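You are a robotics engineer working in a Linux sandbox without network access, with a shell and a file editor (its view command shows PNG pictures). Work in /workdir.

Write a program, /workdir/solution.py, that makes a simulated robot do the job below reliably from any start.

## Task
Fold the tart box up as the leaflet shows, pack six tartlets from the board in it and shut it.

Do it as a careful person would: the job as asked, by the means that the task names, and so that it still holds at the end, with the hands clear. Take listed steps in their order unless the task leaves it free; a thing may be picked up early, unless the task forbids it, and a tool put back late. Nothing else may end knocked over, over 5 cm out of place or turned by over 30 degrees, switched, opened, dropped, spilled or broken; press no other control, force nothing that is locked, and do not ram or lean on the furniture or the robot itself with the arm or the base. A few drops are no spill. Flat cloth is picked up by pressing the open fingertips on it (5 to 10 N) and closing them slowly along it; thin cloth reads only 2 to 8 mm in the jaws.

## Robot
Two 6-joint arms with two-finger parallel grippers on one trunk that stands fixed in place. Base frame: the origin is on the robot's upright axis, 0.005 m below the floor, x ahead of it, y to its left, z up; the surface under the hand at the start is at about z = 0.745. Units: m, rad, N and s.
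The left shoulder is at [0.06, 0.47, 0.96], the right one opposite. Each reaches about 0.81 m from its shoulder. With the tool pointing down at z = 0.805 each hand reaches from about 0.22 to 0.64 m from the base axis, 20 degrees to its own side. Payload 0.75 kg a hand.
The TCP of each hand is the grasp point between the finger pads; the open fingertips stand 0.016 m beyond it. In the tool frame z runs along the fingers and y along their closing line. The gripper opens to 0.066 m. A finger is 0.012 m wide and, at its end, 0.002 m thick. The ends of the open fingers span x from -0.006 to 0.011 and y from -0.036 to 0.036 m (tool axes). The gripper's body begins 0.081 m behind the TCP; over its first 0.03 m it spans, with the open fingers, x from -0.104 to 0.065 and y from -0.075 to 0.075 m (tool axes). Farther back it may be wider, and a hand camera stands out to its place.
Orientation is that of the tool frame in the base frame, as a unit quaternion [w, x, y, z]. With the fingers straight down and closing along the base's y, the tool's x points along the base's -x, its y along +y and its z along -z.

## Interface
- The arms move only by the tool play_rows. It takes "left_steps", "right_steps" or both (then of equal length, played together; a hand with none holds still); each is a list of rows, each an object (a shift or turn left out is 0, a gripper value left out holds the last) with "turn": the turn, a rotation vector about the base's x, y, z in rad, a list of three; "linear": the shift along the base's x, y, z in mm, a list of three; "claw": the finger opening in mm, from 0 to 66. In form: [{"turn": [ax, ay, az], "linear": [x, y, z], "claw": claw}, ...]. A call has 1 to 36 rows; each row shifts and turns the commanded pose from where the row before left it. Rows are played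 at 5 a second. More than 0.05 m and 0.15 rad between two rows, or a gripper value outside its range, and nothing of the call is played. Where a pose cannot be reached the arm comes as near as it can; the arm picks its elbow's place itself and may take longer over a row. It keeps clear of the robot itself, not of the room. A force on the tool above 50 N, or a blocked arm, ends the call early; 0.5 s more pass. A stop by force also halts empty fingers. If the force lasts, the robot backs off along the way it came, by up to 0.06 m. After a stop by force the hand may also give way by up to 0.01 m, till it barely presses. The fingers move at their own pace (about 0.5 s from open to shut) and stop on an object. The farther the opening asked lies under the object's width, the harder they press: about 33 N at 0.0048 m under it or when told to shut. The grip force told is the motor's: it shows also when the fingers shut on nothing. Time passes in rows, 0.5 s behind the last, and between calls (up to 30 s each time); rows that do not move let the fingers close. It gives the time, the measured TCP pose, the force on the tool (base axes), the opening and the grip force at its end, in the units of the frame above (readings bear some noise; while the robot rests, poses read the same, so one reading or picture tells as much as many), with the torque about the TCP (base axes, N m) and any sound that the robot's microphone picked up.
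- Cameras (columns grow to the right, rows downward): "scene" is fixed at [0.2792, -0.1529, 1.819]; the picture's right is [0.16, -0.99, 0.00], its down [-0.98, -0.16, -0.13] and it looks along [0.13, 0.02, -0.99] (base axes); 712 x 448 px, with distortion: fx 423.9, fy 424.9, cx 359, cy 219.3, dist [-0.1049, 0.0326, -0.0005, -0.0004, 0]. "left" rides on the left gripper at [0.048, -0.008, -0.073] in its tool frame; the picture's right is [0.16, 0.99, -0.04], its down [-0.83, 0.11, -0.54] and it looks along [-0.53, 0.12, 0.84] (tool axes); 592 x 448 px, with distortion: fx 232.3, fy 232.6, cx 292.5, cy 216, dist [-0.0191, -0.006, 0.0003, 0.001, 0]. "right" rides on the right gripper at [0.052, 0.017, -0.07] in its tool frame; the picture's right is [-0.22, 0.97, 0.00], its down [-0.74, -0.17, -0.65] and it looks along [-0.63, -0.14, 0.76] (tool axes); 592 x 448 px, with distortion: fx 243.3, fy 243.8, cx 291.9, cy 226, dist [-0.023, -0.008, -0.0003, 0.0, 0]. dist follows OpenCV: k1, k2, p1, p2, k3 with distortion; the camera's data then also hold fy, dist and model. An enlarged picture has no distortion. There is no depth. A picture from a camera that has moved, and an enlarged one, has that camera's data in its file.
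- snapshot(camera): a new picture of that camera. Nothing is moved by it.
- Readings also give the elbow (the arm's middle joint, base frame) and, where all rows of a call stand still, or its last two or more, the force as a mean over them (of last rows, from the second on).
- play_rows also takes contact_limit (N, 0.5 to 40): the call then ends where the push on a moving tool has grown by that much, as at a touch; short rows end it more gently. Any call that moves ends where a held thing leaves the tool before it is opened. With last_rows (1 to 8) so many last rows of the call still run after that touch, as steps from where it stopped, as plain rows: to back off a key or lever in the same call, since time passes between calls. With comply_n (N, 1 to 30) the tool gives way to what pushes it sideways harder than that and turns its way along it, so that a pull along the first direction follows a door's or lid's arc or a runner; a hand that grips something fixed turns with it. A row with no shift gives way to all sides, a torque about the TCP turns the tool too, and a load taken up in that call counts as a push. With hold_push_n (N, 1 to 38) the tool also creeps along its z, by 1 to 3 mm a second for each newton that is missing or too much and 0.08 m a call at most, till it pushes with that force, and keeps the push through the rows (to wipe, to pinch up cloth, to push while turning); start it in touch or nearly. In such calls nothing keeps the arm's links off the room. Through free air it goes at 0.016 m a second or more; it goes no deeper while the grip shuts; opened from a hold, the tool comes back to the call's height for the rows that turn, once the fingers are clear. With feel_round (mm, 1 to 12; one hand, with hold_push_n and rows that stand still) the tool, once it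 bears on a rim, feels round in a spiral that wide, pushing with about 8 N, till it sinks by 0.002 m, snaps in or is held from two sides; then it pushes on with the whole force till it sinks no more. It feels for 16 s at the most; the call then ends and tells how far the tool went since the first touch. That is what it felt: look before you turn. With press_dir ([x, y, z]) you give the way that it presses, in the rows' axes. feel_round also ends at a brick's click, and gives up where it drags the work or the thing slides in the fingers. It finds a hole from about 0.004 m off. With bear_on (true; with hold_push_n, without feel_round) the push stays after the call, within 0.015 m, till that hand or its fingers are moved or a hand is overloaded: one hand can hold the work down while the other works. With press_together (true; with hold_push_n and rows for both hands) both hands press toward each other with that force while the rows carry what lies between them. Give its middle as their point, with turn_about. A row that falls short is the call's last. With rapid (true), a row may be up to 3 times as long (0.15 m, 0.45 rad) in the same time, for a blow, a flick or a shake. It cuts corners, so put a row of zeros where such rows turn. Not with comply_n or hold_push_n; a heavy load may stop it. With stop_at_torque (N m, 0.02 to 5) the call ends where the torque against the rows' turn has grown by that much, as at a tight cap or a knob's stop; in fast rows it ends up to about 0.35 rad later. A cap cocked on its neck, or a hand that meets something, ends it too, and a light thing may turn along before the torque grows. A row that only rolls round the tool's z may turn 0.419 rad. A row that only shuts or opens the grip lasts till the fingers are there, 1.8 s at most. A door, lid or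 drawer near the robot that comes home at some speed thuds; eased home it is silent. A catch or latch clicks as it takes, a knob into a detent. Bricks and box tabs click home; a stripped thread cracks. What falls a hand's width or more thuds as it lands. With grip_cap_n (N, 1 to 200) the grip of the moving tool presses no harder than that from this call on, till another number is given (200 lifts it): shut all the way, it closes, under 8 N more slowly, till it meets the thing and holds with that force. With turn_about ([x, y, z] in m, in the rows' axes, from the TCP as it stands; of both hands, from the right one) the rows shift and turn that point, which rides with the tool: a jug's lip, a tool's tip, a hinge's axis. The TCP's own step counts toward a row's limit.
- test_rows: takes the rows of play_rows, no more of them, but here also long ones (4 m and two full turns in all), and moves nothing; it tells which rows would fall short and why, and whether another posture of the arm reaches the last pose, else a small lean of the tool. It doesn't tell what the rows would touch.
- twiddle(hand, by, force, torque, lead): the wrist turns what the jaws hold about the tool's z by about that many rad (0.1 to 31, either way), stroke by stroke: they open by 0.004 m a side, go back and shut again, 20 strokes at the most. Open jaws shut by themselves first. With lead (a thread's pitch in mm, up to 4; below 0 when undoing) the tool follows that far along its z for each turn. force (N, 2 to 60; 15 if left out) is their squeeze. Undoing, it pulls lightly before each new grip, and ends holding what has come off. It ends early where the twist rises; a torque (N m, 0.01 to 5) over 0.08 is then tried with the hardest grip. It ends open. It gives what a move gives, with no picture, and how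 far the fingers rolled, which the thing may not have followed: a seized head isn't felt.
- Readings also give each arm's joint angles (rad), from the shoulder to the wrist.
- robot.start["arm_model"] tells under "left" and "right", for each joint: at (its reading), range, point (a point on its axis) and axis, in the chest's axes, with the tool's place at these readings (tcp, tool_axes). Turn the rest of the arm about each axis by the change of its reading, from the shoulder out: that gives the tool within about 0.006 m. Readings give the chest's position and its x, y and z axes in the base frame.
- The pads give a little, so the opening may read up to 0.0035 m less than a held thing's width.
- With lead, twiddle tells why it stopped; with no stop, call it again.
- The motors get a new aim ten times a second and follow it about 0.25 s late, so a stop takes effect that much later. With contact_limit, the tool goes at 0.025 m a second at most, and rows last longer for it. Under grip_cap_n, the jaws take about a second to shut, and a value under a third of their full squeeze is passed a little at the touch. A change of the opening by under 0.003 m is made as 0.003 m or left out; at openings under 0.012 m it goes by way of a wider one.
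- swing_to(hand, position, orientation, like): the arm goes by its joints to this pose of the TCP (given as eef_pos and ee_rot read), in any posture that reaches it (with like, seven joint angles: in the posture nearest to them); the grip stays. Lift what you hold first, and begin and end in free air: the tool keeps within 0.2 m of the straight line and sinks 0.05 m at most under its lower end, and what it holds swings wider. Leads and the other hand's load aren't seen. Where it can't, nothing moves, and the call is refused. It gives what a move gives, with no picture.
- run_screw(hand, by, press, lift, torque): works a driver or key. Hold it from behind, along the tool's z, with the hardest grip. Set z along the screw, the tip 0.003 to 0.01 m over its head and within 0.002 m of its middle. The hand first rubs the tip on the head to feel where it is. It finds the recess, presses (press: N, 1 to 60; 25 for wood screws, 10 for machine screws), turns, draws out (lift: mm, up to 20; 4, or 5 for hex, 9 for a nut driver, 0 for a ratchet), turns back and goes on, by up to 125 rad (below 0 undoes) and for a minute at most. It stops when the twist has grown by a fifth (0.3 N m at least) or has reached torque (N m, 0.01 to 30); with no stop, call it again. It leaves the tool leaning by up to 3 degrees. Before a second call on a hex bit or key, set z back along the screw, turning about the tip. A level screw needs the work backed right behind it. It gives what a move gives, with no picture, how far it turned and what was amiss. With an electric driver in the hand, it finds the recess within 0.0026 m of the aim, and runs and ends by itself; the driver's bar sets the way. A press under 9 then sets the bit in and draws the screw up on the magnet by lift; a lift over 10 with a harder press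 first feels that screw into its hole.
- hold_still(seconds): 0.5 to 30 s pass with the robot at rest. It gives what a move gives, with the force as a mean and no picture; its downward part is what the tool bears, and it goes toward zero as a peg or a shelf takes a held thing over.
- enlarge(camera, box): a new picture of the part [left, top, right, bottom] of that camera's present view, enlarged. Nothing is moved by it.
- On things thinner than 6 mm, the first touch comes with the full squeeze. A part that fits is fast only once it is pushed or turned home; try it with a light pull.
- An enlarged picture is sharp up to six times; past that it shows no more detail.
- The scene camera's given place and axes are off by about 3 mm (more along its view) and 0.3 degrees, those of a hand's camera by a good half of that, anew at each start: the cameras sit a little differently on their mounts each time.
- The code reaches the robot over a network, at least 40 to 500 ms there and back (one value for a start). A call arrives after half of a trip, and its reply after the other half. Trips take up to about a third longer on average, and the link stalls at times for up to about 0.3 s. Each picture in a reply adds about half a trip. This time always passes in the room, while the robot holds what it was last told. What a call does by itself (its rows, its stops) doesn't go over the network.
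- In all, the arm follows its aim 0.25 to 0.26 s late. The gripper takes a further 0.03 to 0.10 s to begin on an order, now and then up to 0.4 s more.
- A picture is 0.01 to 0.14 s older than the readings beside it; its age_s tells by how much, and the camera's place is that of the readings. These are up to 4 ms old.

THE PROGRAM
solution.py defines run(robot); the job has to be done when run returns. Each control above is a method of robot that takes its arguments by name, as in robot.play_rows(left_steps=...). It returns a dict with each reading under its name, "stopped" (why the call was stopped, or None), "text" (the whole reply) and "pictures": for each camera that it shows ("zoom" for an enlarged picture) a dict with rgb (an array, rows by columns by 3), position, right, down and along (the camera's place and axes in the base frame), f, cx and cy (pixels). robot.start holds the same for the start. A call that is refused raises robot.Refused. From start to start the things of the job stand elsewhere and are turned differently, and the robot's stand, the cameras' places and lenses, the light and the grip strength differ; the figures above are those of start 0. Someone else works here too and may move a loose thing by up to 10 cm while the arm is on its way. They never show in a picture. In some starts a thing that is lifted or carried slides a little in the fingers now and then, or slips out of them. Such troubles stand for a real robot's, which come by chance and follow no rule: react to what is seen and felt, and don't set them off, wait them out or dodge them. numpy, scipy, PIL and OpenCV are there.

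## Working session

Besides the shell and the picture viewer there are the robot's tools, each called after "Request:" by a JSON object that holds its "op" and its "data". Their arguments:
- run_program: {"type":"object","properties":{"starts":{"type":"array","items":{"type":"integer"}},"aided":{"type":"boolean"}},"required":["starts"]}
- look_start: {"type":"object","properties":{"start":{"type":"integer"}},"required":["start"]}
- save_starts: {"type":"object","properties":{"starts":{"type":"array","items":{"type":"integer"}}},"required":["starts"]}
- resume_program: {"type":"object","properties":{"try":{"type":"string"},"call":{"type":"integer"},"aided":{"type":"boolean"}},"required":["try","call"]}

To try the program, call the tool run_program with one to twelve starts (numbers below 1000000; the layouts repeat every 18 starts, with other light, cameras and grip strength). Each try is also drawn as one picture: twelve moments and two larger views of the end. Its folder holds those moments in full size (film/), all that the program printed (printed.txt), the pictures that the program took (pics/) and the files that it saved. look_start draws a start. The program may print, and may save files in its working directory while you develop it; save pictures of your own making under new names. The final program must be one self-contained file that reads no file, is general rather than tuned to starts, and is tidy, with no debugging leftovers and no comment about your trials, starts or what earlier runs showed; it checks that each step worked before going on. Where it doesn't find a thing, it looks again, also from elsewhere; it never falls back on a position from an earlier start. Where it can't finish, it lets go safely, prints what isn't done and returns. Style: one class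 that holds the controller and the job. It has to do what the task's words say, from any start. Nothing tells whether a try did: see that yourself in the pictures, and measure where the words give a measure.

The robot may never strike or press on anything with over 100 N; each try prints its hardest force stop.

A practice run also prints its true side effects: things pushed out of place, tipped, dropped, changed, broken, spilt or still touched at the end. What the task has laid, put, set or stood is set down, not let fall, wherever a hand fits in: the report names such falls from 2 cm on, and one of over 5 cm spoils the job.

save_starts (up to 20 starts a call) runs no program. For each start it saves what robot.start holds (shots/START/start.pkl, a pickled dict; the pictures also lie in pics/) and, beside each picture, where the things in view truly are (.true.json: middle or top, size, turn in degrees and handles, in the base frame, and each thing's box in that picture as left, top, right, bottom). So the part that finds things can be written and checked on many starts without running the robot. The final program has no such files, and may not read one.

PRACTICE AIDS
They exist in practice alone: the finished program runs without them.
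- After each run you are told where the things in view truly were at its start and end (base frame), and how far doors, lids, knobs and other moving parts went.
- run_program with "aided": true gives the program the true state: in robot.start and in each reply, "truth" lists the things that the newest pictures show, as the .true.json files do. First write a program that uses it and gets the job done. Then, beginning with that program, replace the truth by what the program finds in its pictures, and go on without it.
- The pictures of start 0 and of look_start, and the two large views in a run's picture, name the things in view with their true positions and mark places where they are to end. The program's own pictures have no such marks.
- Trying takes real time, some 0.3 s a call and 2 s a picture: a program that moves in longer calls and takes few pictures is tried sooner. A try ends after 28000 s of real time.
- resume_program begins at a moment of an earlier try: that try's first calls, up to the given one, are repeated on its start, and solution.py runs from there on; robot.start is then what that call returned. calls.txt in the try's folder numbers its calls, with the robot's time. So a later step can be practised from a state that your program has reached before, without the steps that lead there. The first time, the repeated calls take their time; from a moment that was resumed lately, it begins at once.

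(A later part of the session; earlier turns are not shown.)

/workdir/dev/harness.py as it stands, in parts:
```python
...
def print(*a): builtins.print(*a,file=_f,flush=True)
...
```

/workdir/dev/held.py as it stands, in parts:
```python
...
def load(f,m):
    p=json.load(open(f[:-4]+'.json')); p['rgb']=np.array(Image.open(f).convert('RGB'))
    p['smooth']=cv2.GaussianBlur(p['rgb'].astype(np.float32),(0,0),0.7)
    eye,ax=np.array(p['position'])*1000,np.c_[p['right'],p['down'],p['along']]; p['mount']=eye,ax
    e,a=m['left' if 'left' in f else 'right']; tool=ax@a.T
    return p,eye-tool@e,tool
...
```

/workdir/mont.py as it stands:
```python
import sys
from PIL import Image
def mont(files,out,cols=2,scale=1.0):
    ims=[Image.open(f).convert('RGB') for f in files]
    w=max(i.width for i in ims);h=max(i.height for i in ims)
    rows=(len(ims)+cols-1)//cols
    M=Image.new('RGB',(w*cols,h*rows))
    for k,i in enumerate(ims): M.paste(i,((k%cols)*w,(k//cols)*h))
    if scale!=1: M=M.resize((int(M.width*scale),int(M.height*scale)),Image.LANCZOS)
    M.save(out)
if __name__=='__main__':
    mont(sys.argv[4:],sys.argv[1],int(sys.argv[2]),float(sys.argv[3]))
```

```bash
cd /workdir && cat src/g_front.py; cat runs/164_start423/printed.txt; ls runs/164_start423 runs/164_start423/pics | head -80
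```

```text
    # ---- The sides and the front

    def fold_side(self, name):
        self.carry(name, *FRONT_STEPS)
        self.raise_flap(name, 44)
        self.carry(name, *FRONT_STEPS)
        self.crease(name)

    def fold_sides(self):
        for name in sorted(SIDE_WALLS, key=lambda name: self.flap(name)["effort"]):
            self.insist(self.fold_side, 70, name)

    def leaning(self, hand, lean, aside=0.0):
        """The way the fingers point, in the box's frame, when a hand leans back towards its shoulder."""
        origin, axes = self.box_frame()
        return unit((origin - SHOULDER[hand]) * (1, 1, 0)) @ axes @ about(Z, -aside) * sin(lean) - Z * cos(lean)

    def ear_ways(self, name, far=158):
        """Ways for the left hand to twist an ear in by its free end. Its side leans out, so that the ear clears the base."""
        wall, out, _, corners = PANELS[name]
        up = PANELS[wall][1]

        def twisting(first, sense):
            angles = np.r_[np.linspace(first, far, 12), far, np.linspace(far, rest_angle(far), 8)]
            way = pinching([self.astride(name, {wall: 82, name: angle}, (up * 127.5 + out * (abs(corners[1][1]) - 17))[:2], -up, sense)
                            for angle in angles], 40 if first == self.angles[name] else 54)
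            # Where the wrist can't turn all the way, the open hand pushes the ear through the first part.
            aside = self.box_frame()[1] @ (up * 0.8 - out * 0.14) * (first - self.angles[name])
            return [shifted(point, aside) for point in way[:2]] + [dict(way[1], speed=8)] + way[2:]

        return [twisting(first, sense) for first in (self.angles[name], max(self.angles[name], 52)) for sense in (1, -1)]

    def fold_front_ear(self, name):
        """The right hand presses the blank down while the left folds the ear."""
        def pressing(x, y, along, sense):
            return [self.at(vec(0, y, height) - PANELS[PANELS[name][0]][1] * x, along, np.cross(along, Z) * sense, 0, push=-Z * press, speed=5)
                    for height, press in ((70, 0), (12, 0), (CARD, 0), (CARD, 5), (CARD, 11))]

        self.see_tartlets()
        self.carry(name, "front")
        way, hold = self.best_ways(left=self.ear_ways(name), right=[
            pressing(x, y, self.leaning("right", lean, aside), sense) for x, y in ((0, -170), (20, -170), (40, -170), (75, -170), (50, -146), (72, -146))
            for lean in range(28, 53, 4) for aside in (-15, 0, 15) for sense in (1, -1)])
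        self.follow("right", hold, within=4)
        self.follow("left", way)
        self.angles[name] = 82
        self.move(right=hold[:0:-1])

    def fold_front_ears(self):
        for side in SIDES.values():
            self.insist(self.fold_front_ear, 74, side + " front ear")

    def over_front_wall(self, steps, sense, lean):
        """One fingertip `inside` the front wall's crease at a height, the other one outside."""
        return [dict(self.at(vec(55, inside - 86.5, height), -Z * cos(lean) + X * sin(lean), Y * sense, claw, finger=sense,
                             gap=max(claw, inside), push=-Z * press, speed=5), hold=(sense, lean)) for inside, height, claw, press in steps]

    def tipped(self, grip, edge, degrees):
        """Where a hand that grips the box must go to tip it over one of its bottom edges."""
        origin, axes = self.box_frame()
        pivot, tilt = origin + axes @ edge, about(axes @ unit(np.cross(Z, edge)), degrees)
        return dict(grip, tcp=pivot + tilt @ (grip["tcp"] - pivot), axes=tilt @ grip["axes"], push=np.zeros(3), speed=5)

    def roll_front_wall(self):
        """The left hand tips the box; the right gets a finger under the front wall, stands it up and rolls it over.

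        Returns the way by which that finger eases off and presses again.
        """
        def sweep(first, last):
            steps = [(back - 135, 70, 0, 0), (back - 120, 9, 0, 0), (-88, 11, 0, 0)]
            steps += [(-84 * cos(a), 84 * sin(a), 2 * sin(a), 2 * cos(a)) for a in range(18, 91, 12)]
            steps += [(11, 81, 4, -2), (20, 74, 3, -4), (25, 64, 2, -6), (27, 55, 1, -8), (27, 50, 1, -8)]
            steps += [(24, 62, 0, 0), (28, 68, 0, 0), (23, 68, 0, 0), (27, 60, 2, -4), (29, 50, 3, -7)]
            return [self.at(vec(-68, s - 86.5, z), unit(last + (first - last) * np.clip(s / -80, 0, 1)), Y, 40, finger=-1,
                            push=vec(0, ahead, up), speed=8) for s, z, ahead, up in steps]

        def grip(flap):
            upright = self.on_wall(flap, 89, 28, speed=5)
            tipped = self.tipped(upright, X * 100, 9)
            return taking(self.on_wall(flap, self.angles["left side"], 28), 36) + [upright, tipped, shifted(tipped, self.box_frame()[1] @ Y * back)]

        # Where the finger has no room to come down before the blank, the box draws back for it.
        back = next((by for by in (0, 16) if all(on_grid(self.heights, on_boxes(self.box[None], x, y + by)) <= top
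                                                 for x in (-98, -77, -56) for y, top in ((-215, 0), (-240, BOARD)))), 30)
        later = self.over_front_wall([(37, 45, 54, 0)], 1, -8)
        hold, way = self.best_ways(left=[grip(flap) for flap in self.flaps("left side") if flap["crease"][1] > 20 and abs(flap["skew"]) < 20],
                                   right=[sweep(unit(vec(across, 0.72, -1)), self.leaning("right", lean, aside)) for across in (0, 0.3)
                                          for lean in range(35, 61, 5) for aside in (-20, -10, 0, 12, 20)], then_left=later)
        upright, tipped = hold[-3:-1]
        self.follow("left", hold)
        self.follow("right", way[:3])
        self.move([tipped] + [dict(upright, push=-Z * press) for press in (0, 10, 20)])
        self.move(right=way[3:-5])
        self.move(leaving(upright))
        if not self.still_folded({"front wall": 4, "wall top": 8}, (0, 15)):
            raise Trouble("the front wall has slipped off the finger")
        self.angles.update({"inner wall": 5, "left side": 90, "right side": 90, "left front ear": 90, "right front ear": 90})
        return way[-5:]

    def seat_far_ear(self, easing):
        """With the far side held upright and the right finger easing off, the far ear slips in under the front wall's top."""
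        way = self.best_ways(left=[taking(self.on_wall(flap, 88, 28), 36) + [self.on_wall(flap, 92, 28, push=-Z * 20)]
                                   for flap in self.flaps("right side")])
        self.follow("left", way)
        self.move(right=easing)
        self.move(leaving(way[-1]))

    def take_over_front_wall(self, easing):
        """The left hand sets a finger on the inner wall, which gives when nothing props it; then the right hand lifts off."""
        def lifting(away, upright):
            axes = easing[-1]["axes"]
            axes = about(unit(np.cross(Z, axes[:, 2])), upright) @ axes
            return [shifted(easing[-1], self.box_frame()[1] @ by, push=Z, axes=axes) for by in ((-5, -2, 12), away)]

        take = [(37, 110, 54, 0), (37, 58, 54, 0), (37, 49, 54, 4), (37, 40, 54, 4), (22, 10, 24, 4)]
        for _ in range(6):
            self.seat_far_ear(easing)
            way = self.best_ways(left=[self.over_front_wall(take, sense, lean) for sense in (1, -1) for lean in (-8, 0, 8)])[:-1]
            self.follow("left", way, within=2)
            if self.pose("left")[0][2] < way[-1]["tcp"][2] + 5.5:
                self.move(right=self.best_ways(right=[lifting(away, upright) for away in ((-36, -22, 28), (-12, -35, 28)) for upright in (0, 3, 6)]))
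                return way[0]["hold"]
            self.move(way[1::-1])
        raise Trouble("the inner wall won't turn down")

    def tuck_inner_wall(self, hold):
        """One finger of the left hand backs the front wall while the other turns the inner wall down to its slots."""
        down = [(36, 34, 48, 4), (34, 28, 40, 3), (30, 25, 32, 2), (26, 23, 27, 2), (23, 18, 23.5, 2), (22, 12, 23.5, 3), (22, 10, 23.5, 4)]
        self.look()
        self.move(self.over_front_wall(down, *hold))
        # The tabs bind on the floor and creep on under a lasting squeeze, the faster the lower it is.
        for squeezes in range(30):
            gap = self.gap("left")
            if gap < 10.5:
                break
            if squeezes % 4 == 1:
                self.move(self.over_front_wall([(gap + 3, height, gap + 9, press) for height, press in ((12, 0), (12, 0), (6, 2), (6, 2), (6, 0))], *hold))
            self.move(self.over_front_wall([(gap - 5, 7 if squeezes else 14, 0, 0)] * 10, *hold))
        self.angles["inner wall"] = 90

    def press_tabs_home(self, hold):
        """While the left hand pinches the two walls together, the right presses on their top till both tabs have clicked."""
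        def pressing(lean, aside):
            return [self.at(vec(-68, -74, height), self.leaning("right", lean, aside), Y, 40, finger=-1, push=vec(0, 0.15, -1) * press, speed=5)
                    for height, press in ((80, 0), (62, 0), (50, 0), (50, 8), (50, 16), (50, 24), (50, 32))]

        above, near, top, *presses = self.best_ways(right=[pressing(lean, aside) for lean in range(35, 61, 5) for aside in (-20, -10, 0, 12, 20)])
        for _ in range(3):
            self.move(self.over_front_wall([(10, 9, 0, press) for press in (0, 8, 14, 14, 14)], *hold))
            self.settle("right", [dict(above, speed=0), near], 2)
            for press in presses:
                self.move(right=[dict(press, push=press["push"] / 2)] + [press] * 4)
                if self.clicks >= 2:
                    break
            self.move(self.over_front_wall([(10, 13, 0, 0), (11, 13, 12, 0), (14, 13, 18, 0)] + [(22, 13, 36, 0)] * 3, *hold))
            if self.clicks >= 2:
                break
            self.move(right=[top, near])
        self.move(self.over_front_wall([(22, 70, 36, 0)], *hold))
        self.move(right=[top, above])
        self.inspect("front wall")
        if self.clicks < 2:
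            raise Trouble("the front wall's tabs won't click home")

    def fold_front_wall(self):
        if self.angles["front wall"] < 20 or not self.still_folded(FRONT_ANGLES, FRONT_SPRUNG):
            self.clicks = 0
        self.look(FRONT_ANGLES if self.angles["front wall"] > 20 else ())
        self.see_tartlets()
        self.carry("front")
        easing = self.roll_front_wall()
        self.look()
        hold = self.take_over_front_wall(easing)
        self.tuck_inner_wall(hold)
        self.press_tabs_home(hold)
Trouble folding the front wall: the front wall has slipped off the finger
Trouble folding the front wall: the front wall has slipped off the finger
Trouble folding the front wall: the front wall has slipped off the finger
Not done: folding the front wall, folding the back and the lid's flaps, packing the tartlets, shutting the lid
runs/164_start423:
calls.txt
film
film.png
pics
printed.txt
solution.py

runs/164_start423/pics:
000_left.json
000_left.png
000_right.json
000_right.png
000_scene.json
000_scene.png
005_scene.json
005_scene.png
006_scene.json
006_scene.png
007_zoom.json
007_zoom.png
008_scene.json
008_scene.png
009_left.json
009_left.png
011_left.json
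011_left.png
014_left.json
014_left.png
016_left.json
016_left.png
019_left.json
019_left.png
022_left.json
022_left.png
024_left.json
024_left.png
027_left.json
027_left.png
029_left.json
029_left.png
032_right.json
032_right.png
034_right.json
034_right.png
037_right.json
037_right.png
039_right.json
039_right.png
043_right.json
043_right.png
045_right.json
045_right.png
048_right.json
048_right.png
051_zoom.json
051_zoom.png
052_scene.json
052_scene.png
053_zoom.json
053_zoom.png
056_zoom.json
056_zoom.png
057_left.json
057_left.png
081_zoom.json
081_zoom.png
083_left.json
083_left.png
097_zoom.json
097_zoom.png
098_left.json
098_left.png
103_zoom.json
103_zoom.png
110_zoom.json
110_zoom.png
112_left.json
112_left.png
119_zoom.json
```

```bash
cd /workdir && ls runs/164_start423/pics/*.png | sed 's#.*/##' | tr '\n' ' '; echo; sed -n '175,330p' runs/164_start423/calls.txt | cut -c1-170
```

```text
000_left.png 000_right.png 000_scene.png 005_scene.png 006_scene.png 007_zoom.png 008_scene.png 009_left.png 011_left.png 014_left.png 016_left.png 019_left.png 022_left.png 024_left.png 027_left.png 029_left.png 032_right.png 034_right.png 037_right.png 039_right.png 043_right.png 045_right.png 048_right.png 051_zoom.png 052_scene.png 053_zoom.png 056_zoom.png 057_left.png 081_zoom.png 083_left.png 097_zoom.png 098_left.png 103_zoom.png 110_zoom.png 112_left.png 119_zoom.png 124_zoom.png 126_zoom.png 127_left.png 151_zoom.png 152_left.png 174_zoom.png 175_left.png 184_zoom.png 185_left.png 190_zoom.png 196_zoom.png 197_scene.png 198_zoom.png 202_zoom.png 213_zoom.png 214_scene.png 215_zoom.png 217_left.png 219_scene.png 220_zoom.png 226_zoom.png 232_zoom.png 242_zoom.png 245_left.png 247_scene.png 248_zoom.png 252_zoom.png 261_zoom.png 263_left.png 265_zoom.png 266_scene.png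 267_zoom.png 273_zoom.png 283_zoom.png 288_zoom.png 289_scene.png 290_zoom.png 295_zoom.png 296_scene.png 297_zoom.png 298_scene.png 299_zoom.png 301_left.png 303_zoom.png 307_zoom.png 308_scene.png 309_zoom.png 310_scene.png 311_zoom.png 313_left.png 315_zoom.png 326_zoom.png 331_zoom.png 332_scene.png 333_zoom.png 340_zoom.png 341_scene.png 342_zoom.png 343_scene.png 344_zoom.png 346_left.png 348_zoom.png 355_zoom.png 366_zoom.png 
175 448.9 s play_rows
176 450.5 s play_rows
177 457.9 s play_rows
178 458.1 s enlarge
179 458.3 s snapshot
180 459.1 s enlarge
181 463.3 s play_rows
182 463.4 s snapshot
183 467.4 s play_rows
184 467.5 s snapshot
185 467.7 s enlarge
186 474.5 s play_rows
187 475.3 s play_rows
188 476.1 s play_rows
189 482.4 s play_rows
190 487.2 s play_rows
191 487.4 s enlarge
192 494.4 s play_rows
193 495.2 s play_rows
194 500.1 s play_rows
195 504.9 s play_rows
196 505.0 s enlarge
197 511.5 s play_rows
198 513.0 s play_rows
199 520.8 s play_rows
200 522.8 s play_rows
201 530.9 s play_rows
202 535.5 s play_rows
203 537.2 s play_rows
204 544.6 s play_rows
205 544.8 s enlarge
206 549.2 s play_rows
207 549.3 s snapshot
208 553.4 s play_rows
209 553.6 s snapshot
210 553.8 s enlarge
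211 561.0 s play_rows
212 566.8 s play_rows
213 571.7 s play_rows
214 571.8 s enlarge
215 580.1 s play_rows
216 581.6 s play_rows
217 586.6 s play_rows
218 594.9 s play_rows
219 600.7 s play_rows
220 602.4 s play_rows
221 608.2 s play_rows
222 608.3 s enlarge
223 612.8 s play_rows
224 612.9 s snapshot
225 617.0 s play_rows
226 617.1 s enlarge
227 617.4 s snapshot
228 617.6 s enlarge
229 624.7 s play_rows
230 625.6 s play_rows
231 626.4 s play_rows
232 632.4 s play_rows
233 637.3 s play_rows
234 637.4 s enlarge
235 643.4 s play_rows
236 648.3 s play_rows
237 653.1 s play_rows
238 654.0 s play_rows
239 654.8 s play_rows
240 658.6 s play_rows
241 665.3 s play_rows
242 668.5 s play_rows
243 668.7 s enlarge
244 671.5 s play_rows
245 675.5 s play_rows
246 678.3 s play_rows
247 682.5 s play_rows
248 682.6 s enlarge
249 682.9 s snapshot
250 683.1 s enlarge
251 690.1 s play_rows
252 691.0 s play_rows
253 696.2 s play_rows
254 701.1 s play_rows
255 701.2 s enlarge
256 701.5 s snapshot
257 702.1 s enlarge
258 702.4 s snapshot
259 703.1 s enlarge
260 707.7 s play_rows
261 707.8 s snapshot
262 712.1 s play_rows
263 712.8 s enlarge
264 719.8 s play_rows
265 724.7 s play_rows
266 729.5 s play_rows
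267 729.7 s enlarge
268 729.9 s snapshot
269 730.7 s enlarge
270 730.9 s snapshot
271 731.7 s enlarge
272 736.3 s play_rows
273 736.4 s snapshot
274 740.8 s play_rows
275 741.4 s enlarge
276 746.9 s play_rows
277 747.8 s play_rows
278 752.5 s play_rows
279 757.3 s play_rows
280 758.2 s play_rows
281 759.0 s play_rows
282 762.6 s play_rows
283 769.3 s play_rows
284 772.5 s play_rows
285 772.7 s enlarge
286 775.5 s play_rows
287 779.4 s play_rows
288 782.1 s play_rows
289 786.3 s play_rows
290 786.4 s enlarge
291 786.7 s snapshot
292 786.9 s enlarge
293 794.0 s play_rows
294 794.8 s play_rows
295 795.7 s play_rows
296 796.5 s play_rows
297 801.6 s play_rows
298 806.4 s play_rows
299 806.5 s enlarge
300 806.8 s snapshot
301 807.5 s enlarge
302 807.8 s snapshot
303 808.5 s enlarge
304 813.1 s play_rows
305 813.2 s snapshot
306 817.5 s play_rows
307 818.1 s enlarge
308 825.3 s play_rows
309 826.2 s play_rows
310 827.0 s play_rows
311 827.9 s play_rows
312 833.1 s play_rows
313 838.0 s play_rows
314 838.1 s enlarge
315 843.4 s play_rows
316 844.3 s play_rows
317 849.2 s play_rows
318 854.0 s play_rows
319 855.1 s play_rows
320 856.0 s play_rows
321 859.8 s play_rows
322 866.4 s play_rows
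323 869.5 s play_rows
324 869.6 s enlarge
325 872.8 s play_rows
326 876.5 s play_rows
327 879.5 s play_rows
328 883.8 s play_rows
```

View /workdir/runs/164_start423/film.png

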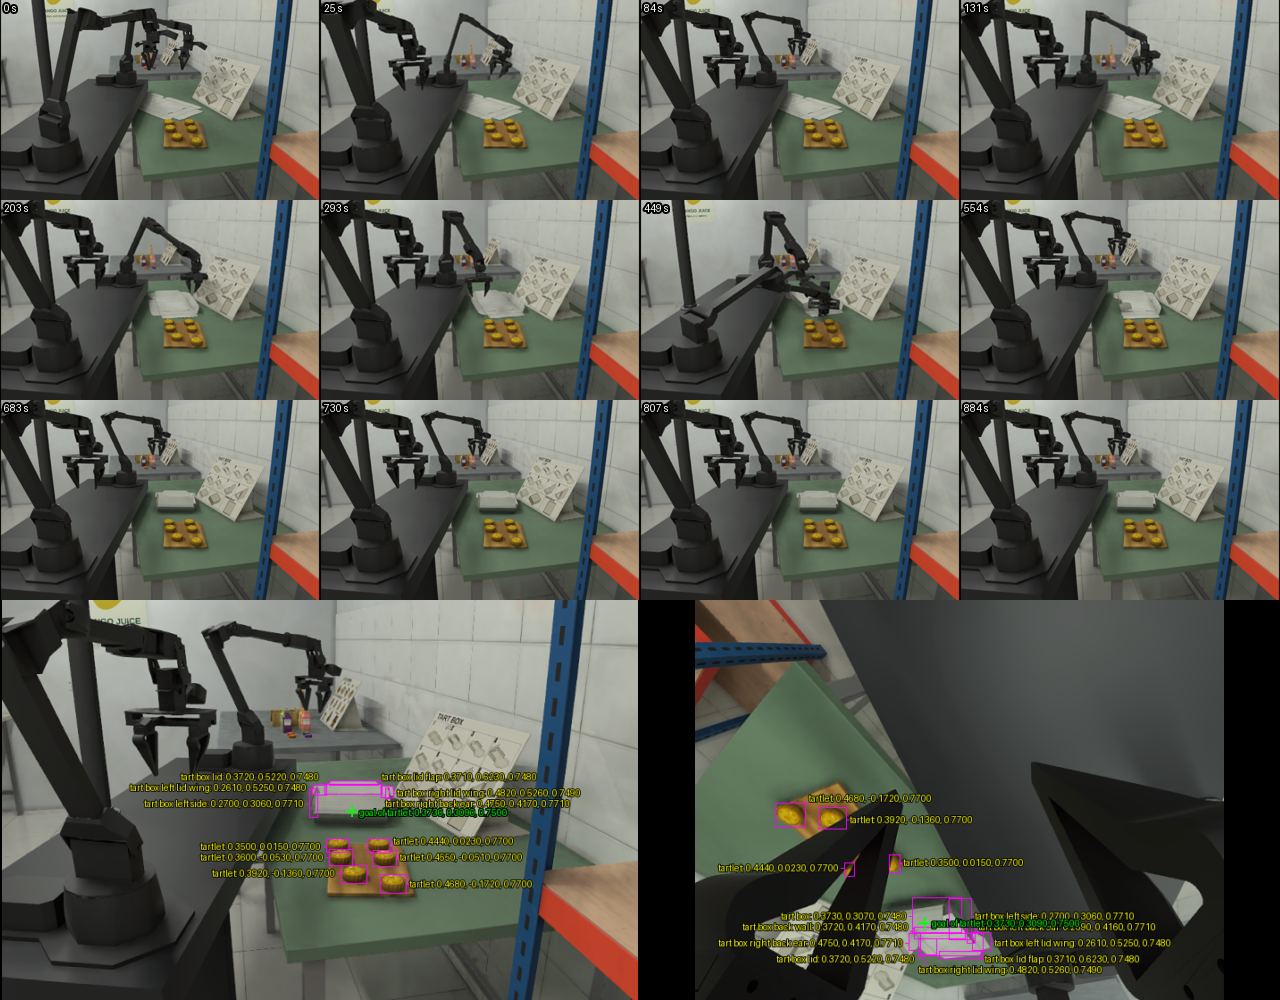

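```bash
cd /workdir && P=runs/164_start423/pics; python3 mont.py /tmp/m.png 4 0.55 $P/273_zoom.png $P/283_zoom.png $P/288_zoom.png $P/295_zoom.png $P/315_zoom.png $P/326_zoom.png $P/331_zoom.png $P/340_zoom.png $P/355_zoom.png $P/366_zoom.png $P/301_left.png $P/346_left.png; cat src/d_see.py
```

```text
    # ---- Seeing

    def picture(self, camera, reply=None):
        pictures = (reply or self.call("snapshot", camera=camera))["pictures"]
        picture = dict(pictures.get("zoom") or pictures[camera], camera=camera)
        picture["smooth"] = cv2.GaussianBlur(picture["rgb"].astype(np.float32), (0, 0), 0.7)
        eye, axes = np.array(picture["position"]) * 1000, np.c_[picture["right"], picture["down"], picture["along"]]
        if camera in HANDS:
            tcp, tool = self.read_pose(camera)
            picture["motors"], eye, axes = self.motors(camera), (eye - tcp) @ tool, tool.T @ axes
        picture["mount"] = eye, axes
        return picture

    def close_up(self, places, margin):
        """An enlarged scene picture of some places and their surroundings."""
        whole = self.overview
        eye, axes = self.camera(whole)
        pixels = project(whole, (places - eye) @ axes)
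        margin *= whole["f"] / (eye[2] - self.table)
        box = np.clip([pixels.min(0) - margin, pixels.max(0) + margin], 0, whole["rgb"].shape[1::-1])
        return self.picture("scene", self.call("enlarge", camera="scene", box=box.astype(int).ravel().tolist()))

    def camera(self, picture, errors=None):
        """The true place and axes of the camera that took a picture."""
        eye, axes = picture["mount"]
        if picture["camera"] not in HANDS:
            return eye, axes
        errors = self.errors[picture["camera"]] if errors is None else errors
        tcp, tool = self.pose(picture["camera"], picture["motors"], errors)
        return tcp + tool @ (eye + errors[9:12]), tool @ turn(np.radians(errors[12:])) @ axes

    def shadow(self, points):
        """The places on the table that these points hide from the scene camera."""
        eye = self.camera(self.overview)[0]
        return eye + (points - eye) * (eye[2] - self.table) / np.maximum(eye[2] - points[:, 2:], 1)

    def box_frame(self, box=None):
        x, y, yaw = self.box if box is None else box
        return vec(x, y, self.table), about(Z, yaw)

    def box_outline(self):
        origin, axes = self.box_frame()
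        return origin + place_points(panel_frames(self.angles), RIM_PANEL, RIM_POINT) @ axes.T

    def seen_from_box(self, camera, box=None):
        origin, axes = self.box_frame(box)
        return (camera[0] - origin) @ axes, axes.T @ camera[1]

    def top_view(self, picture, height=0.0, grid=GRID):
        """The picture laid onto a grid of places, at a height over the table."""
        eye, axes = self.camera(picture)
        points = (np.dstack([grid, np.full(grid.shape[:2], self.table + height)]) - eye) @ axes
        return sample(picture["smooth"], project(picture, points)) * (points[..., 2:] > 0.5 * np.linalg.norm(points, axis=2)[..., None])

    def table_and_card(self, picture):
        """Which cells of GRID show bare table, and which show something white."""
        view = self.top_view(picture)
        green, light = greenness(view), view[..., 1]
        middle = (abs(GRID - (470, 200)) < (200, 500)).all(2) & (light > 60)
        table_green = np.percentile(green[middle], 85)
        table_light = np.median(light[middle & (abs(green - table_green) < 0.04)])
        bright = middle & (light > table_light) & (green < table_green - 0.08) & (green > table_green - 0.4)
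        card_green = np.median(green[bright]) if bright.any() else table_green - 0.25
        share = (green - card_green) / (table_green - card_green)
        return (share > 0.55) & (light > 0.45 * table_light), (abs(share) < 0.45) & (light > 0.75 * table_light)

    def search_box(self, picture, within, turned):
        """The place and yaw, so near the present ones, at which the box's plan best covers something white with table around it."""
        table, card = (mask.astype(np.float32) for mask in self.table_and_card(picture))
        frames, best = panel_frames(self.angles), (-np.inf, None)
        for yaw in self.box[2] + np.arange(-turned, turned, 3):
            shape = np.zeros((191, 191), np.float32)
            for name, (axes, shift) in frames.items():
                corners = (panel_edges(PANELS[name][3])[0] @ axes.T + shift) @ about(Z, yaw).T
                cv2.fillConvexPoly(shape, np.round(corners[:, 1::-1] / CELL + 95).astype(np.int32), 1)
            border = cv2.dilate(shape, np.ones((9, 9))) - shape
            score = sum(cv2.filter2D(image, -1, kernel, borderType=cv2.BORDER_CONSTANT)
                        for image, kernel in ((0.3 * card - 2 * table, shape), (table - 3 * card, border)))
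            score[np.linalg.norm(GRID - self.box[:2], axis=2) > within] = -np.inf
            if score.max() > best[0]:
                best = score.max(), vec(*GRID[np.unravel_index(score.argmax(), score.shape)], yaw)
        return best[1]

    def find_blank(self):
        """Find the flat blank; its known size also gives the table's height."""
        def model(x, picture):
            eye, axes = self.seen_from_box(self.camera(picture), x[:3])
            return eye - Z * x[3], axes, {}

        table = self.table
        for view in self.searching_views():
            self.box = np.zeros(3)
            self.box = self.search_box(view, np.inf, 180)
            for enlarged in (False, True):
                picture = self.close_up(self.box_outline(), 25) if enlarged else self.picture("scene")
                x, good, bad = fit_outline([picture], model, np.r_[self.box, 0], vec(15, 15, 4, 8), (8, 5, 3, 2))
                self.box, self.table = x[:3], self.table + x[3]
            print("blank", self.box, round(self.table, 1), good, bad)  # DEV
            if good > 2 * bad + 50:
                return
            self.table = table
        raise Trouble("the flat box is not to be seen")

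    def calibration_views(self, hand, count):
        """Poses from which the hand's camera sees the blank, picked to tell the most about the arm's errors."""
        origin, box_axes = self.box_frame()
        marks = origin + RIM_POINT[(abs(RIM_POINT[:, :2] - (0, 75)) > (120, 255)).any(1)][::5] @ box_axes.T
        picture, random, options = self.picture(hand), np.random.default_rng(int(self.reading["time"])), []
        for _ in range(6000):
            at = vec(random.uniform(*LANE), origin[1] + random.uniform(-330, 330), self.table + random.uniform(100, 170))
            along = unit(origin + box_axes @ vec(random.uniform(-90, 90), random.uniform(-170, 300), 0) - at - Z * 90)
            point = waypoint(at, tool_axes(along, about(Z, random.uniform(0, 360))[0]), 66, speed=0)
            if along[2] > -cos(42) or at[0] - 200 * along[0] > LANE[1] + 50 or not self.can_reach(hand, point, 0.3):
                continue
            picture["motors"] = self.joints(hand, point["tcp"], point["axes"])
            cameras = [self.camera(picture, errors) for errors in np.r_[np.zeros((1, 15)), np.diag(ARM_ERRORS) / 100]]
            pixels = np.array([project(picture, (marks - eye) @ axes) for eye, axes in cameras])
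            shown = (abs(pixels[0] - (296, 105)) < (270, 85)).all(1) & (unit(marks - cameras[0][0]) @ cameras[0][1][:, 2] > 0.6)
            if shown.sum() >= 14:
                slope = (pixels[1:] - pixels[0])[:, shown].reshape(15, -1) * 100 / np.sqrt(shown.sum())
                options.append((slope @ slope.T, picture["motors"], point))
            if len(options) == 150:
                break
        known, chosen = np.eye(15), []
        for _ in range(min(count, len(options))):
            chosen.append(options.pop(int(np.argmax([np.linalg.slogdet(known + option[0])[1] for option in options]))))
            known += chosen[-1][0]
        q = self.motors(hand)
        while chosen:
            _, q, point = chosen.pop(int(np.argmin([abs(option[1] - q).max() for option in chosen])))
            yield point

    def calibrate(self, hand, count):
        """Learn the arm's errors from pictures of the flat blank."""
        def model(errors, picture):
            return *self.seen_from_box(self.camera(picture, errors)), {}

        pictures = []
        for point in list(self.calibration_views(hand, count)):
            self.travel(hand, point)
            pictures.append(self.picture(hand))
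        errors, good, bad = fit_outline(pictures, model, self.errors[hand], ARM_ERRORS, (40, 30, 20, 12, 6, 3, 3), np.zeros(15))
        print(hand, errors.round(2), good, bad)  # DEV
        if good < 2 * bad + 150:
            raise Trouble(f"the {hand} hand's pictures don't fit the flat box")
        self.errors[hand] = errors
        self.wanted[hand] = self.pose(hand)

    def at(self, place, along, closing, claw, box=None, push=(0, 0, 0), **more):
        """A waypoint given in the box's frame."""
        origin, axes = self.box_frame(box)
        return waypoint(origin + axes @ place, axes @ tool_axes(along, closing), claw, push=axes @ push, **more)

    def fit_box(self, pictures, loose):
        """The box's place and its loose creases' angles that fit the pictures, and how many outline points fit and don't."""
        def model(x, picture):
            return *self.seen_from_box(self.camera(picture), x[:3]), {**self.angles, **dict(zip(loose, x[3:]))}

        start = np.r_[self.box, [self.angles[name] for name in loose]]
        return fit_outline(pictures, model, start, vec(8, 8, 2, *loose.values()), (30, 20, 12, 8, 4, 3))

    def view_from_above(self, place, height):
        """A picture of a place on the table from the nearer hand's camera."""
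        hand = min(HANDS, key=lambda name: np.linalg.norm(SHOULDER[name][:2] - place))
        self.hover(hand, vec(*place, self.table), [about(Z, yaw)[0] for yaw in range(0, 360, 45)], height)
        picture = self.picture(hand)
        self.park(hand)
        return picture

    def searching_views(self):
        """Pictures of the whole table: from the scene camera, and then from a hand's if the hands are free."""
        yield self.picture("scene")
        yield self.picture("scene")
        if all(map(self.is_parked, HANDS)):
            yield self.view_from_above(vec(400, 200), 330)

    def look(self, loose=(), hands=()):
        """Correct the box's place, and the angles of the loose creases (name: how far each may be off).

        If no hand is on the box and it isn't where it was left, it is sought round about. Returns the pictures that were used.
        """
        def fit(bonus=0):
            pictures = [self.close_up(self.box_outline(), 40)] + [self.picture(hand) for hand in hands]
            x, good, bad = self.fit_box(pictures, loose)
            return dict(score=2 * good - bad + bonus, good=good, bad=bad, x=x, pictures=pictures)

        loose, before = dict(loose), self.box
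        best, views = fit(60), self.searching_views()
        while best["good"] < 0.8 * best["bad"] + 10 and not np.any(list(self.push.values())) and (view := next(views, None)):
            print("search", best["good"], best["bad"])  # DEV
            self.box = self.search_box(view, 220, 60)
            best, self.box = max(best, fit(), key=lambda found: found["score"]), before
        self.counts = best["good"], best["bad"]  # DEV
        if best["good"] < 0.3 * best["bad"] + 20:
            if all(map(self.is_parked, HANDS)):
                raise Trouble("the box is not to be seen")
        else:
            self.box = best["x"][:3]
            self.angles.update(zip(loose, best["x"][3:]))
        return best["pictures"]

    def edge_angle(self, picture, name, least_fit):
        """A flap's angle, from where its cut edge shows as a brown line. That of a flat flap doesn't show."""
        parent, out = PANELS[name][:2]
        edge = (RIM_PANEL == list(PANELS).index(name)) & (RIM_OUT @ (PANELS[parent][1] if name.endswith("ear") else out) > 0.5)
        eye, axes = self.seen_from_box(self.camera(picture))
        width = int(4 * picture["f"] / eye[2]) * 2 + 1
        brown = cv2.GaussianBlur(np.log((picture["smooth"][..., 0] + 8) / (picture["smooth"][..., 2] + 8)), (0, 0), width / 10)
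        lines = cv2.GaussianBlur(cv2.morphologyEx(brown, cv2.MORPH_TOPHAT, np.ones((width, width))), (0, 0), width / 8)
        angles = np.arange(6.0, 126)
        points = np.array([place_points(panel_frames({**self.angles, name: angle}), RIM_PANEL[edge], RIM_POINT[edge]) for angle in angles])
        fit = sample(lines, project(picture, (points - eye) @ axes)).mean(1)
        print("edge", "".join(w[0] for w in name.split()), angles[fit.argmax()], round(fit.max(), 3))  # DEV
        fit *= fit > np.where(angles < 60, least_fit, 0.05)     # from above, a flat flap's crease looks like a faint upright edge
        return angles[fit.argmax()] if fit.any() else 0.0

    def inspect(self, *flaps):
        """With the hands out of the way, see where the box is and how far these flaps stay folded."""
        self.park(*HANDS)
        picture = self.look(dict.fromkeys(flaps, 10))[0]
        for name in flaps:
            if name.endswith(("side", "ear", "wing")):
                middle = self.box_outline()[RIM_PANEL == list(PANELS).index(name), :2].mean(0)
                self.angles[name] = self.edge_angle(picture, name, 0.05) or self.edge_angle(self.view_from_above(middle, 180), name, 0.013)

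    def still_folded(self, creases, sprung, folded=(90,) * 7, trust=0.04):
        """Whether the box's outline shows these creases folded rather than at their sprung angles."""
        def fit(angles):
            self.angles.update(zip(creases, angles))
            _, good, bad = self.fit_box([picture], creases)
            print("fit", angles, good, bad)  # DEV
            return good / (good + bad + 20) - trust * (angles is sprung)

        middle = self.box_frame()[0][None]
        picture = self.close_up(np.r_[middle, middle + Z * 130], 170)
        best = max((sprung, folded), key=fit)
        self.angles.update(zip(creases, best))
        return best is not sprung

    def insist(self, step, enough, *flaps):
        """Do a step again and again till its flaps are seen to stay folded far enough."""
        self.vigour = dict.fromkeys(HANDS, 1.0)
        for _ in range(3):
            unfolded = [name for name in flaps if self.angles[name] < enough]
            if not unfolded:
                return
            try:
                step(*unfolded)
            except Trouble as trouble:
                print(f"Trouble folding the {unfolded[0]}: {trouble}")
                self.let_go()
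            self.inspect(*flaps)
        if any(self.angles[name] < enough - 4 for name in flaps):
            raise Trouble(f"the {flaps[0]} won't stay folded")
```

View /tmp/m.png

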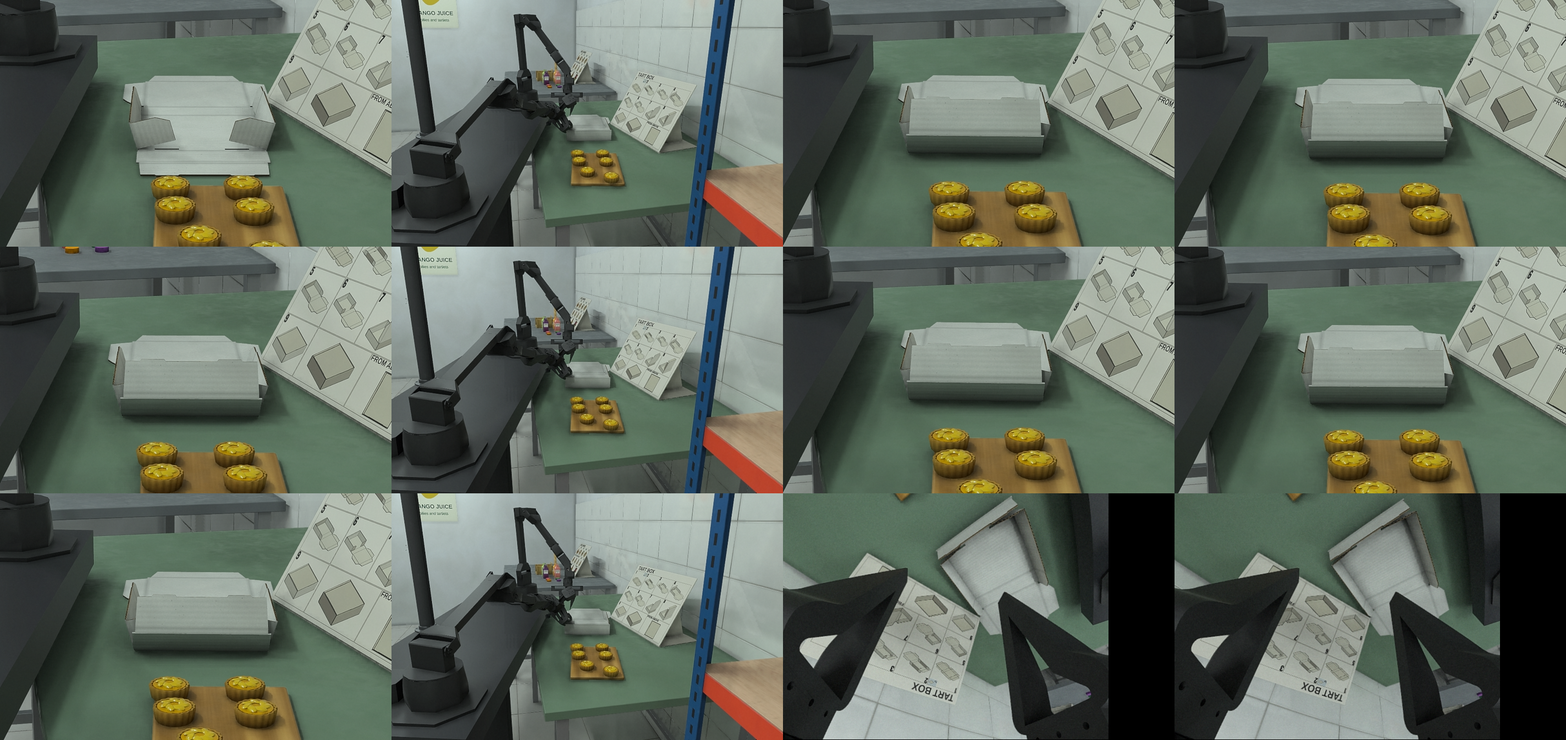

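```bash
cd /workdir && P=runs/164_start423/pics; cat $P/283_zoom.json; echo; cat $P/000_scene.json; echo; python3 - <<'EOF'
import cv2, numpy as np
P='/workdir/runs/164_start423/pics/'
ims=[]
for n in (283,326,366):
    im=cv2.imread(P+f'{n}_zoom.png'); print(im.shape)
    ims.append(cv2.resize(im[170:290,270:430],None,fx=4,fy=4,interpolation=cv2.INTER_CUBIC))
cv2.imwrite('/tmp/m.png',np.hstack(ims))
EOF
python3 - <<'EOF'
import json,glob,re,collections
import numpy as np
seen={}
for f in glob.glob('/workdir/shots/*/pics/000_scene.json')+glob.glob('/workdir/runs/*/pics/000_scene.json'):
    m=re.search(r'(?:shots/|start)(\d+)',f); j=json.load(open(f))
    seen[int(m.group(1))]=j
print(len(seen)); print(list(seen[0].keys()))
for k in sorted(seen):
    j=seen[k]; al=j.get('along') 
    if al[2]>-0.85: print(k, np.round(j['position'],2), np.round(al,2), round(j['f']))
EOF
```

```text
{"position": [0.4118, -1.0873, 1.227], "right": [0.9982, 0.0603, 0.0], "down": [0.0179, -0.2959, -0.955], "along": [-0.0576, 0.9533, -0.2965], "f": 577.5, "cx": 336.3, "cy": 225.8, "age_s": 0.102}
{"position": [0.4118, -1.0873, 1.227], "right": [0.9982, 0.0603, 0.0], "down": [0.0179, -0.2959, -0.955], "along": [-0.0576, 0.9533, -0.2965], "f": 579.2, "cx": 373.9, "cy": 220.1, "fy": 578.9, "dist": [-0.0986, 0.0181, 0.0009, 0.0013, 0], "model": "radial", "age_s": 0.129}
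(449, 712, 3)
(449, 712, 3)
(449, 712, 3)
224
['position', 'right', 'down', 'along', 'f', 'cx', 'cy', 'fy', 'dist', 'model', 'age_s']
11 [-0.13  0.01  1.5 ] [ 0.58  0.04 -0.81] 390
36 [0.19 0.72 1.41] [ 0.22 -0.74 -0.63] 447
44 [0.25 0.76 1.48] [ 0.2  -0.66 -0.72] 467
102 [0.07 0.83 1.45] [ 0.35 -0.66 -0.67] 390
119 [-0.02 -0.27  1.59] [ 0.34  0.55 -0.76] 551
121 [ 0.27 -1.2   1.81] [ 0.12  0.78 -0.61] 579
127 [-0.09 -0.46  1.55] [ 0.45  0.51 -0.74] 566
142 [0.02 1.06 1.4 ] [ 0.38 -0.7  -0.6 ] 436
146 [0.15 0.71 1.43] [ 0.25 -0.71 -0.66] 407
156 [0.04 0.85 1.39] [ 0.41 -0.66 -0.63] 420
158 [0.22 1.16 1.53] [ 0.13 -0.8  -0.59] 568
177 [-0.06  1.01  1.61] [ 0.42 -0.68 -0.6 ] 551
202 [ 0.11 -0.68  1.16] [ 0.3   0.88 -0.37] 557
206 [0.3  0.72 1.54] [ 0.2  -0.64 -0.74] 418
209 [0.04 0.9  1.6 ] [ 0.25 -0.54 -0.8 ] 463
224 [0.45 0.86 1.35] [ 0.02 -0.81 -0.59] 432
303 [-0.31 -0.75  2.13] [ 0.48  0.49 -0.73] 551
313 [-0.5   0.59  2.26] [ 0.5  -0.33 -0.8 ] 568
319 [-0.1  -0.81  2.13] [ 0.32  0.54 -0.77] 557
404 [0.36 0.73 1.53] [ 0.12 -0.67 -0.73] 420
407 [-0.14  0.03  1.5 ] [ 0.51  0.27 -0.82] 380
408 [-0.16 -0.53  1.93] [ 0.42  0.47 -0.78] 568
422 [0.45 0.64 1.62] [-0.01 -0.56 -0.83] 376
423 [ 0.41 -1.09  1.23] [-0.06  0.95 -0.3 ] 579
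```

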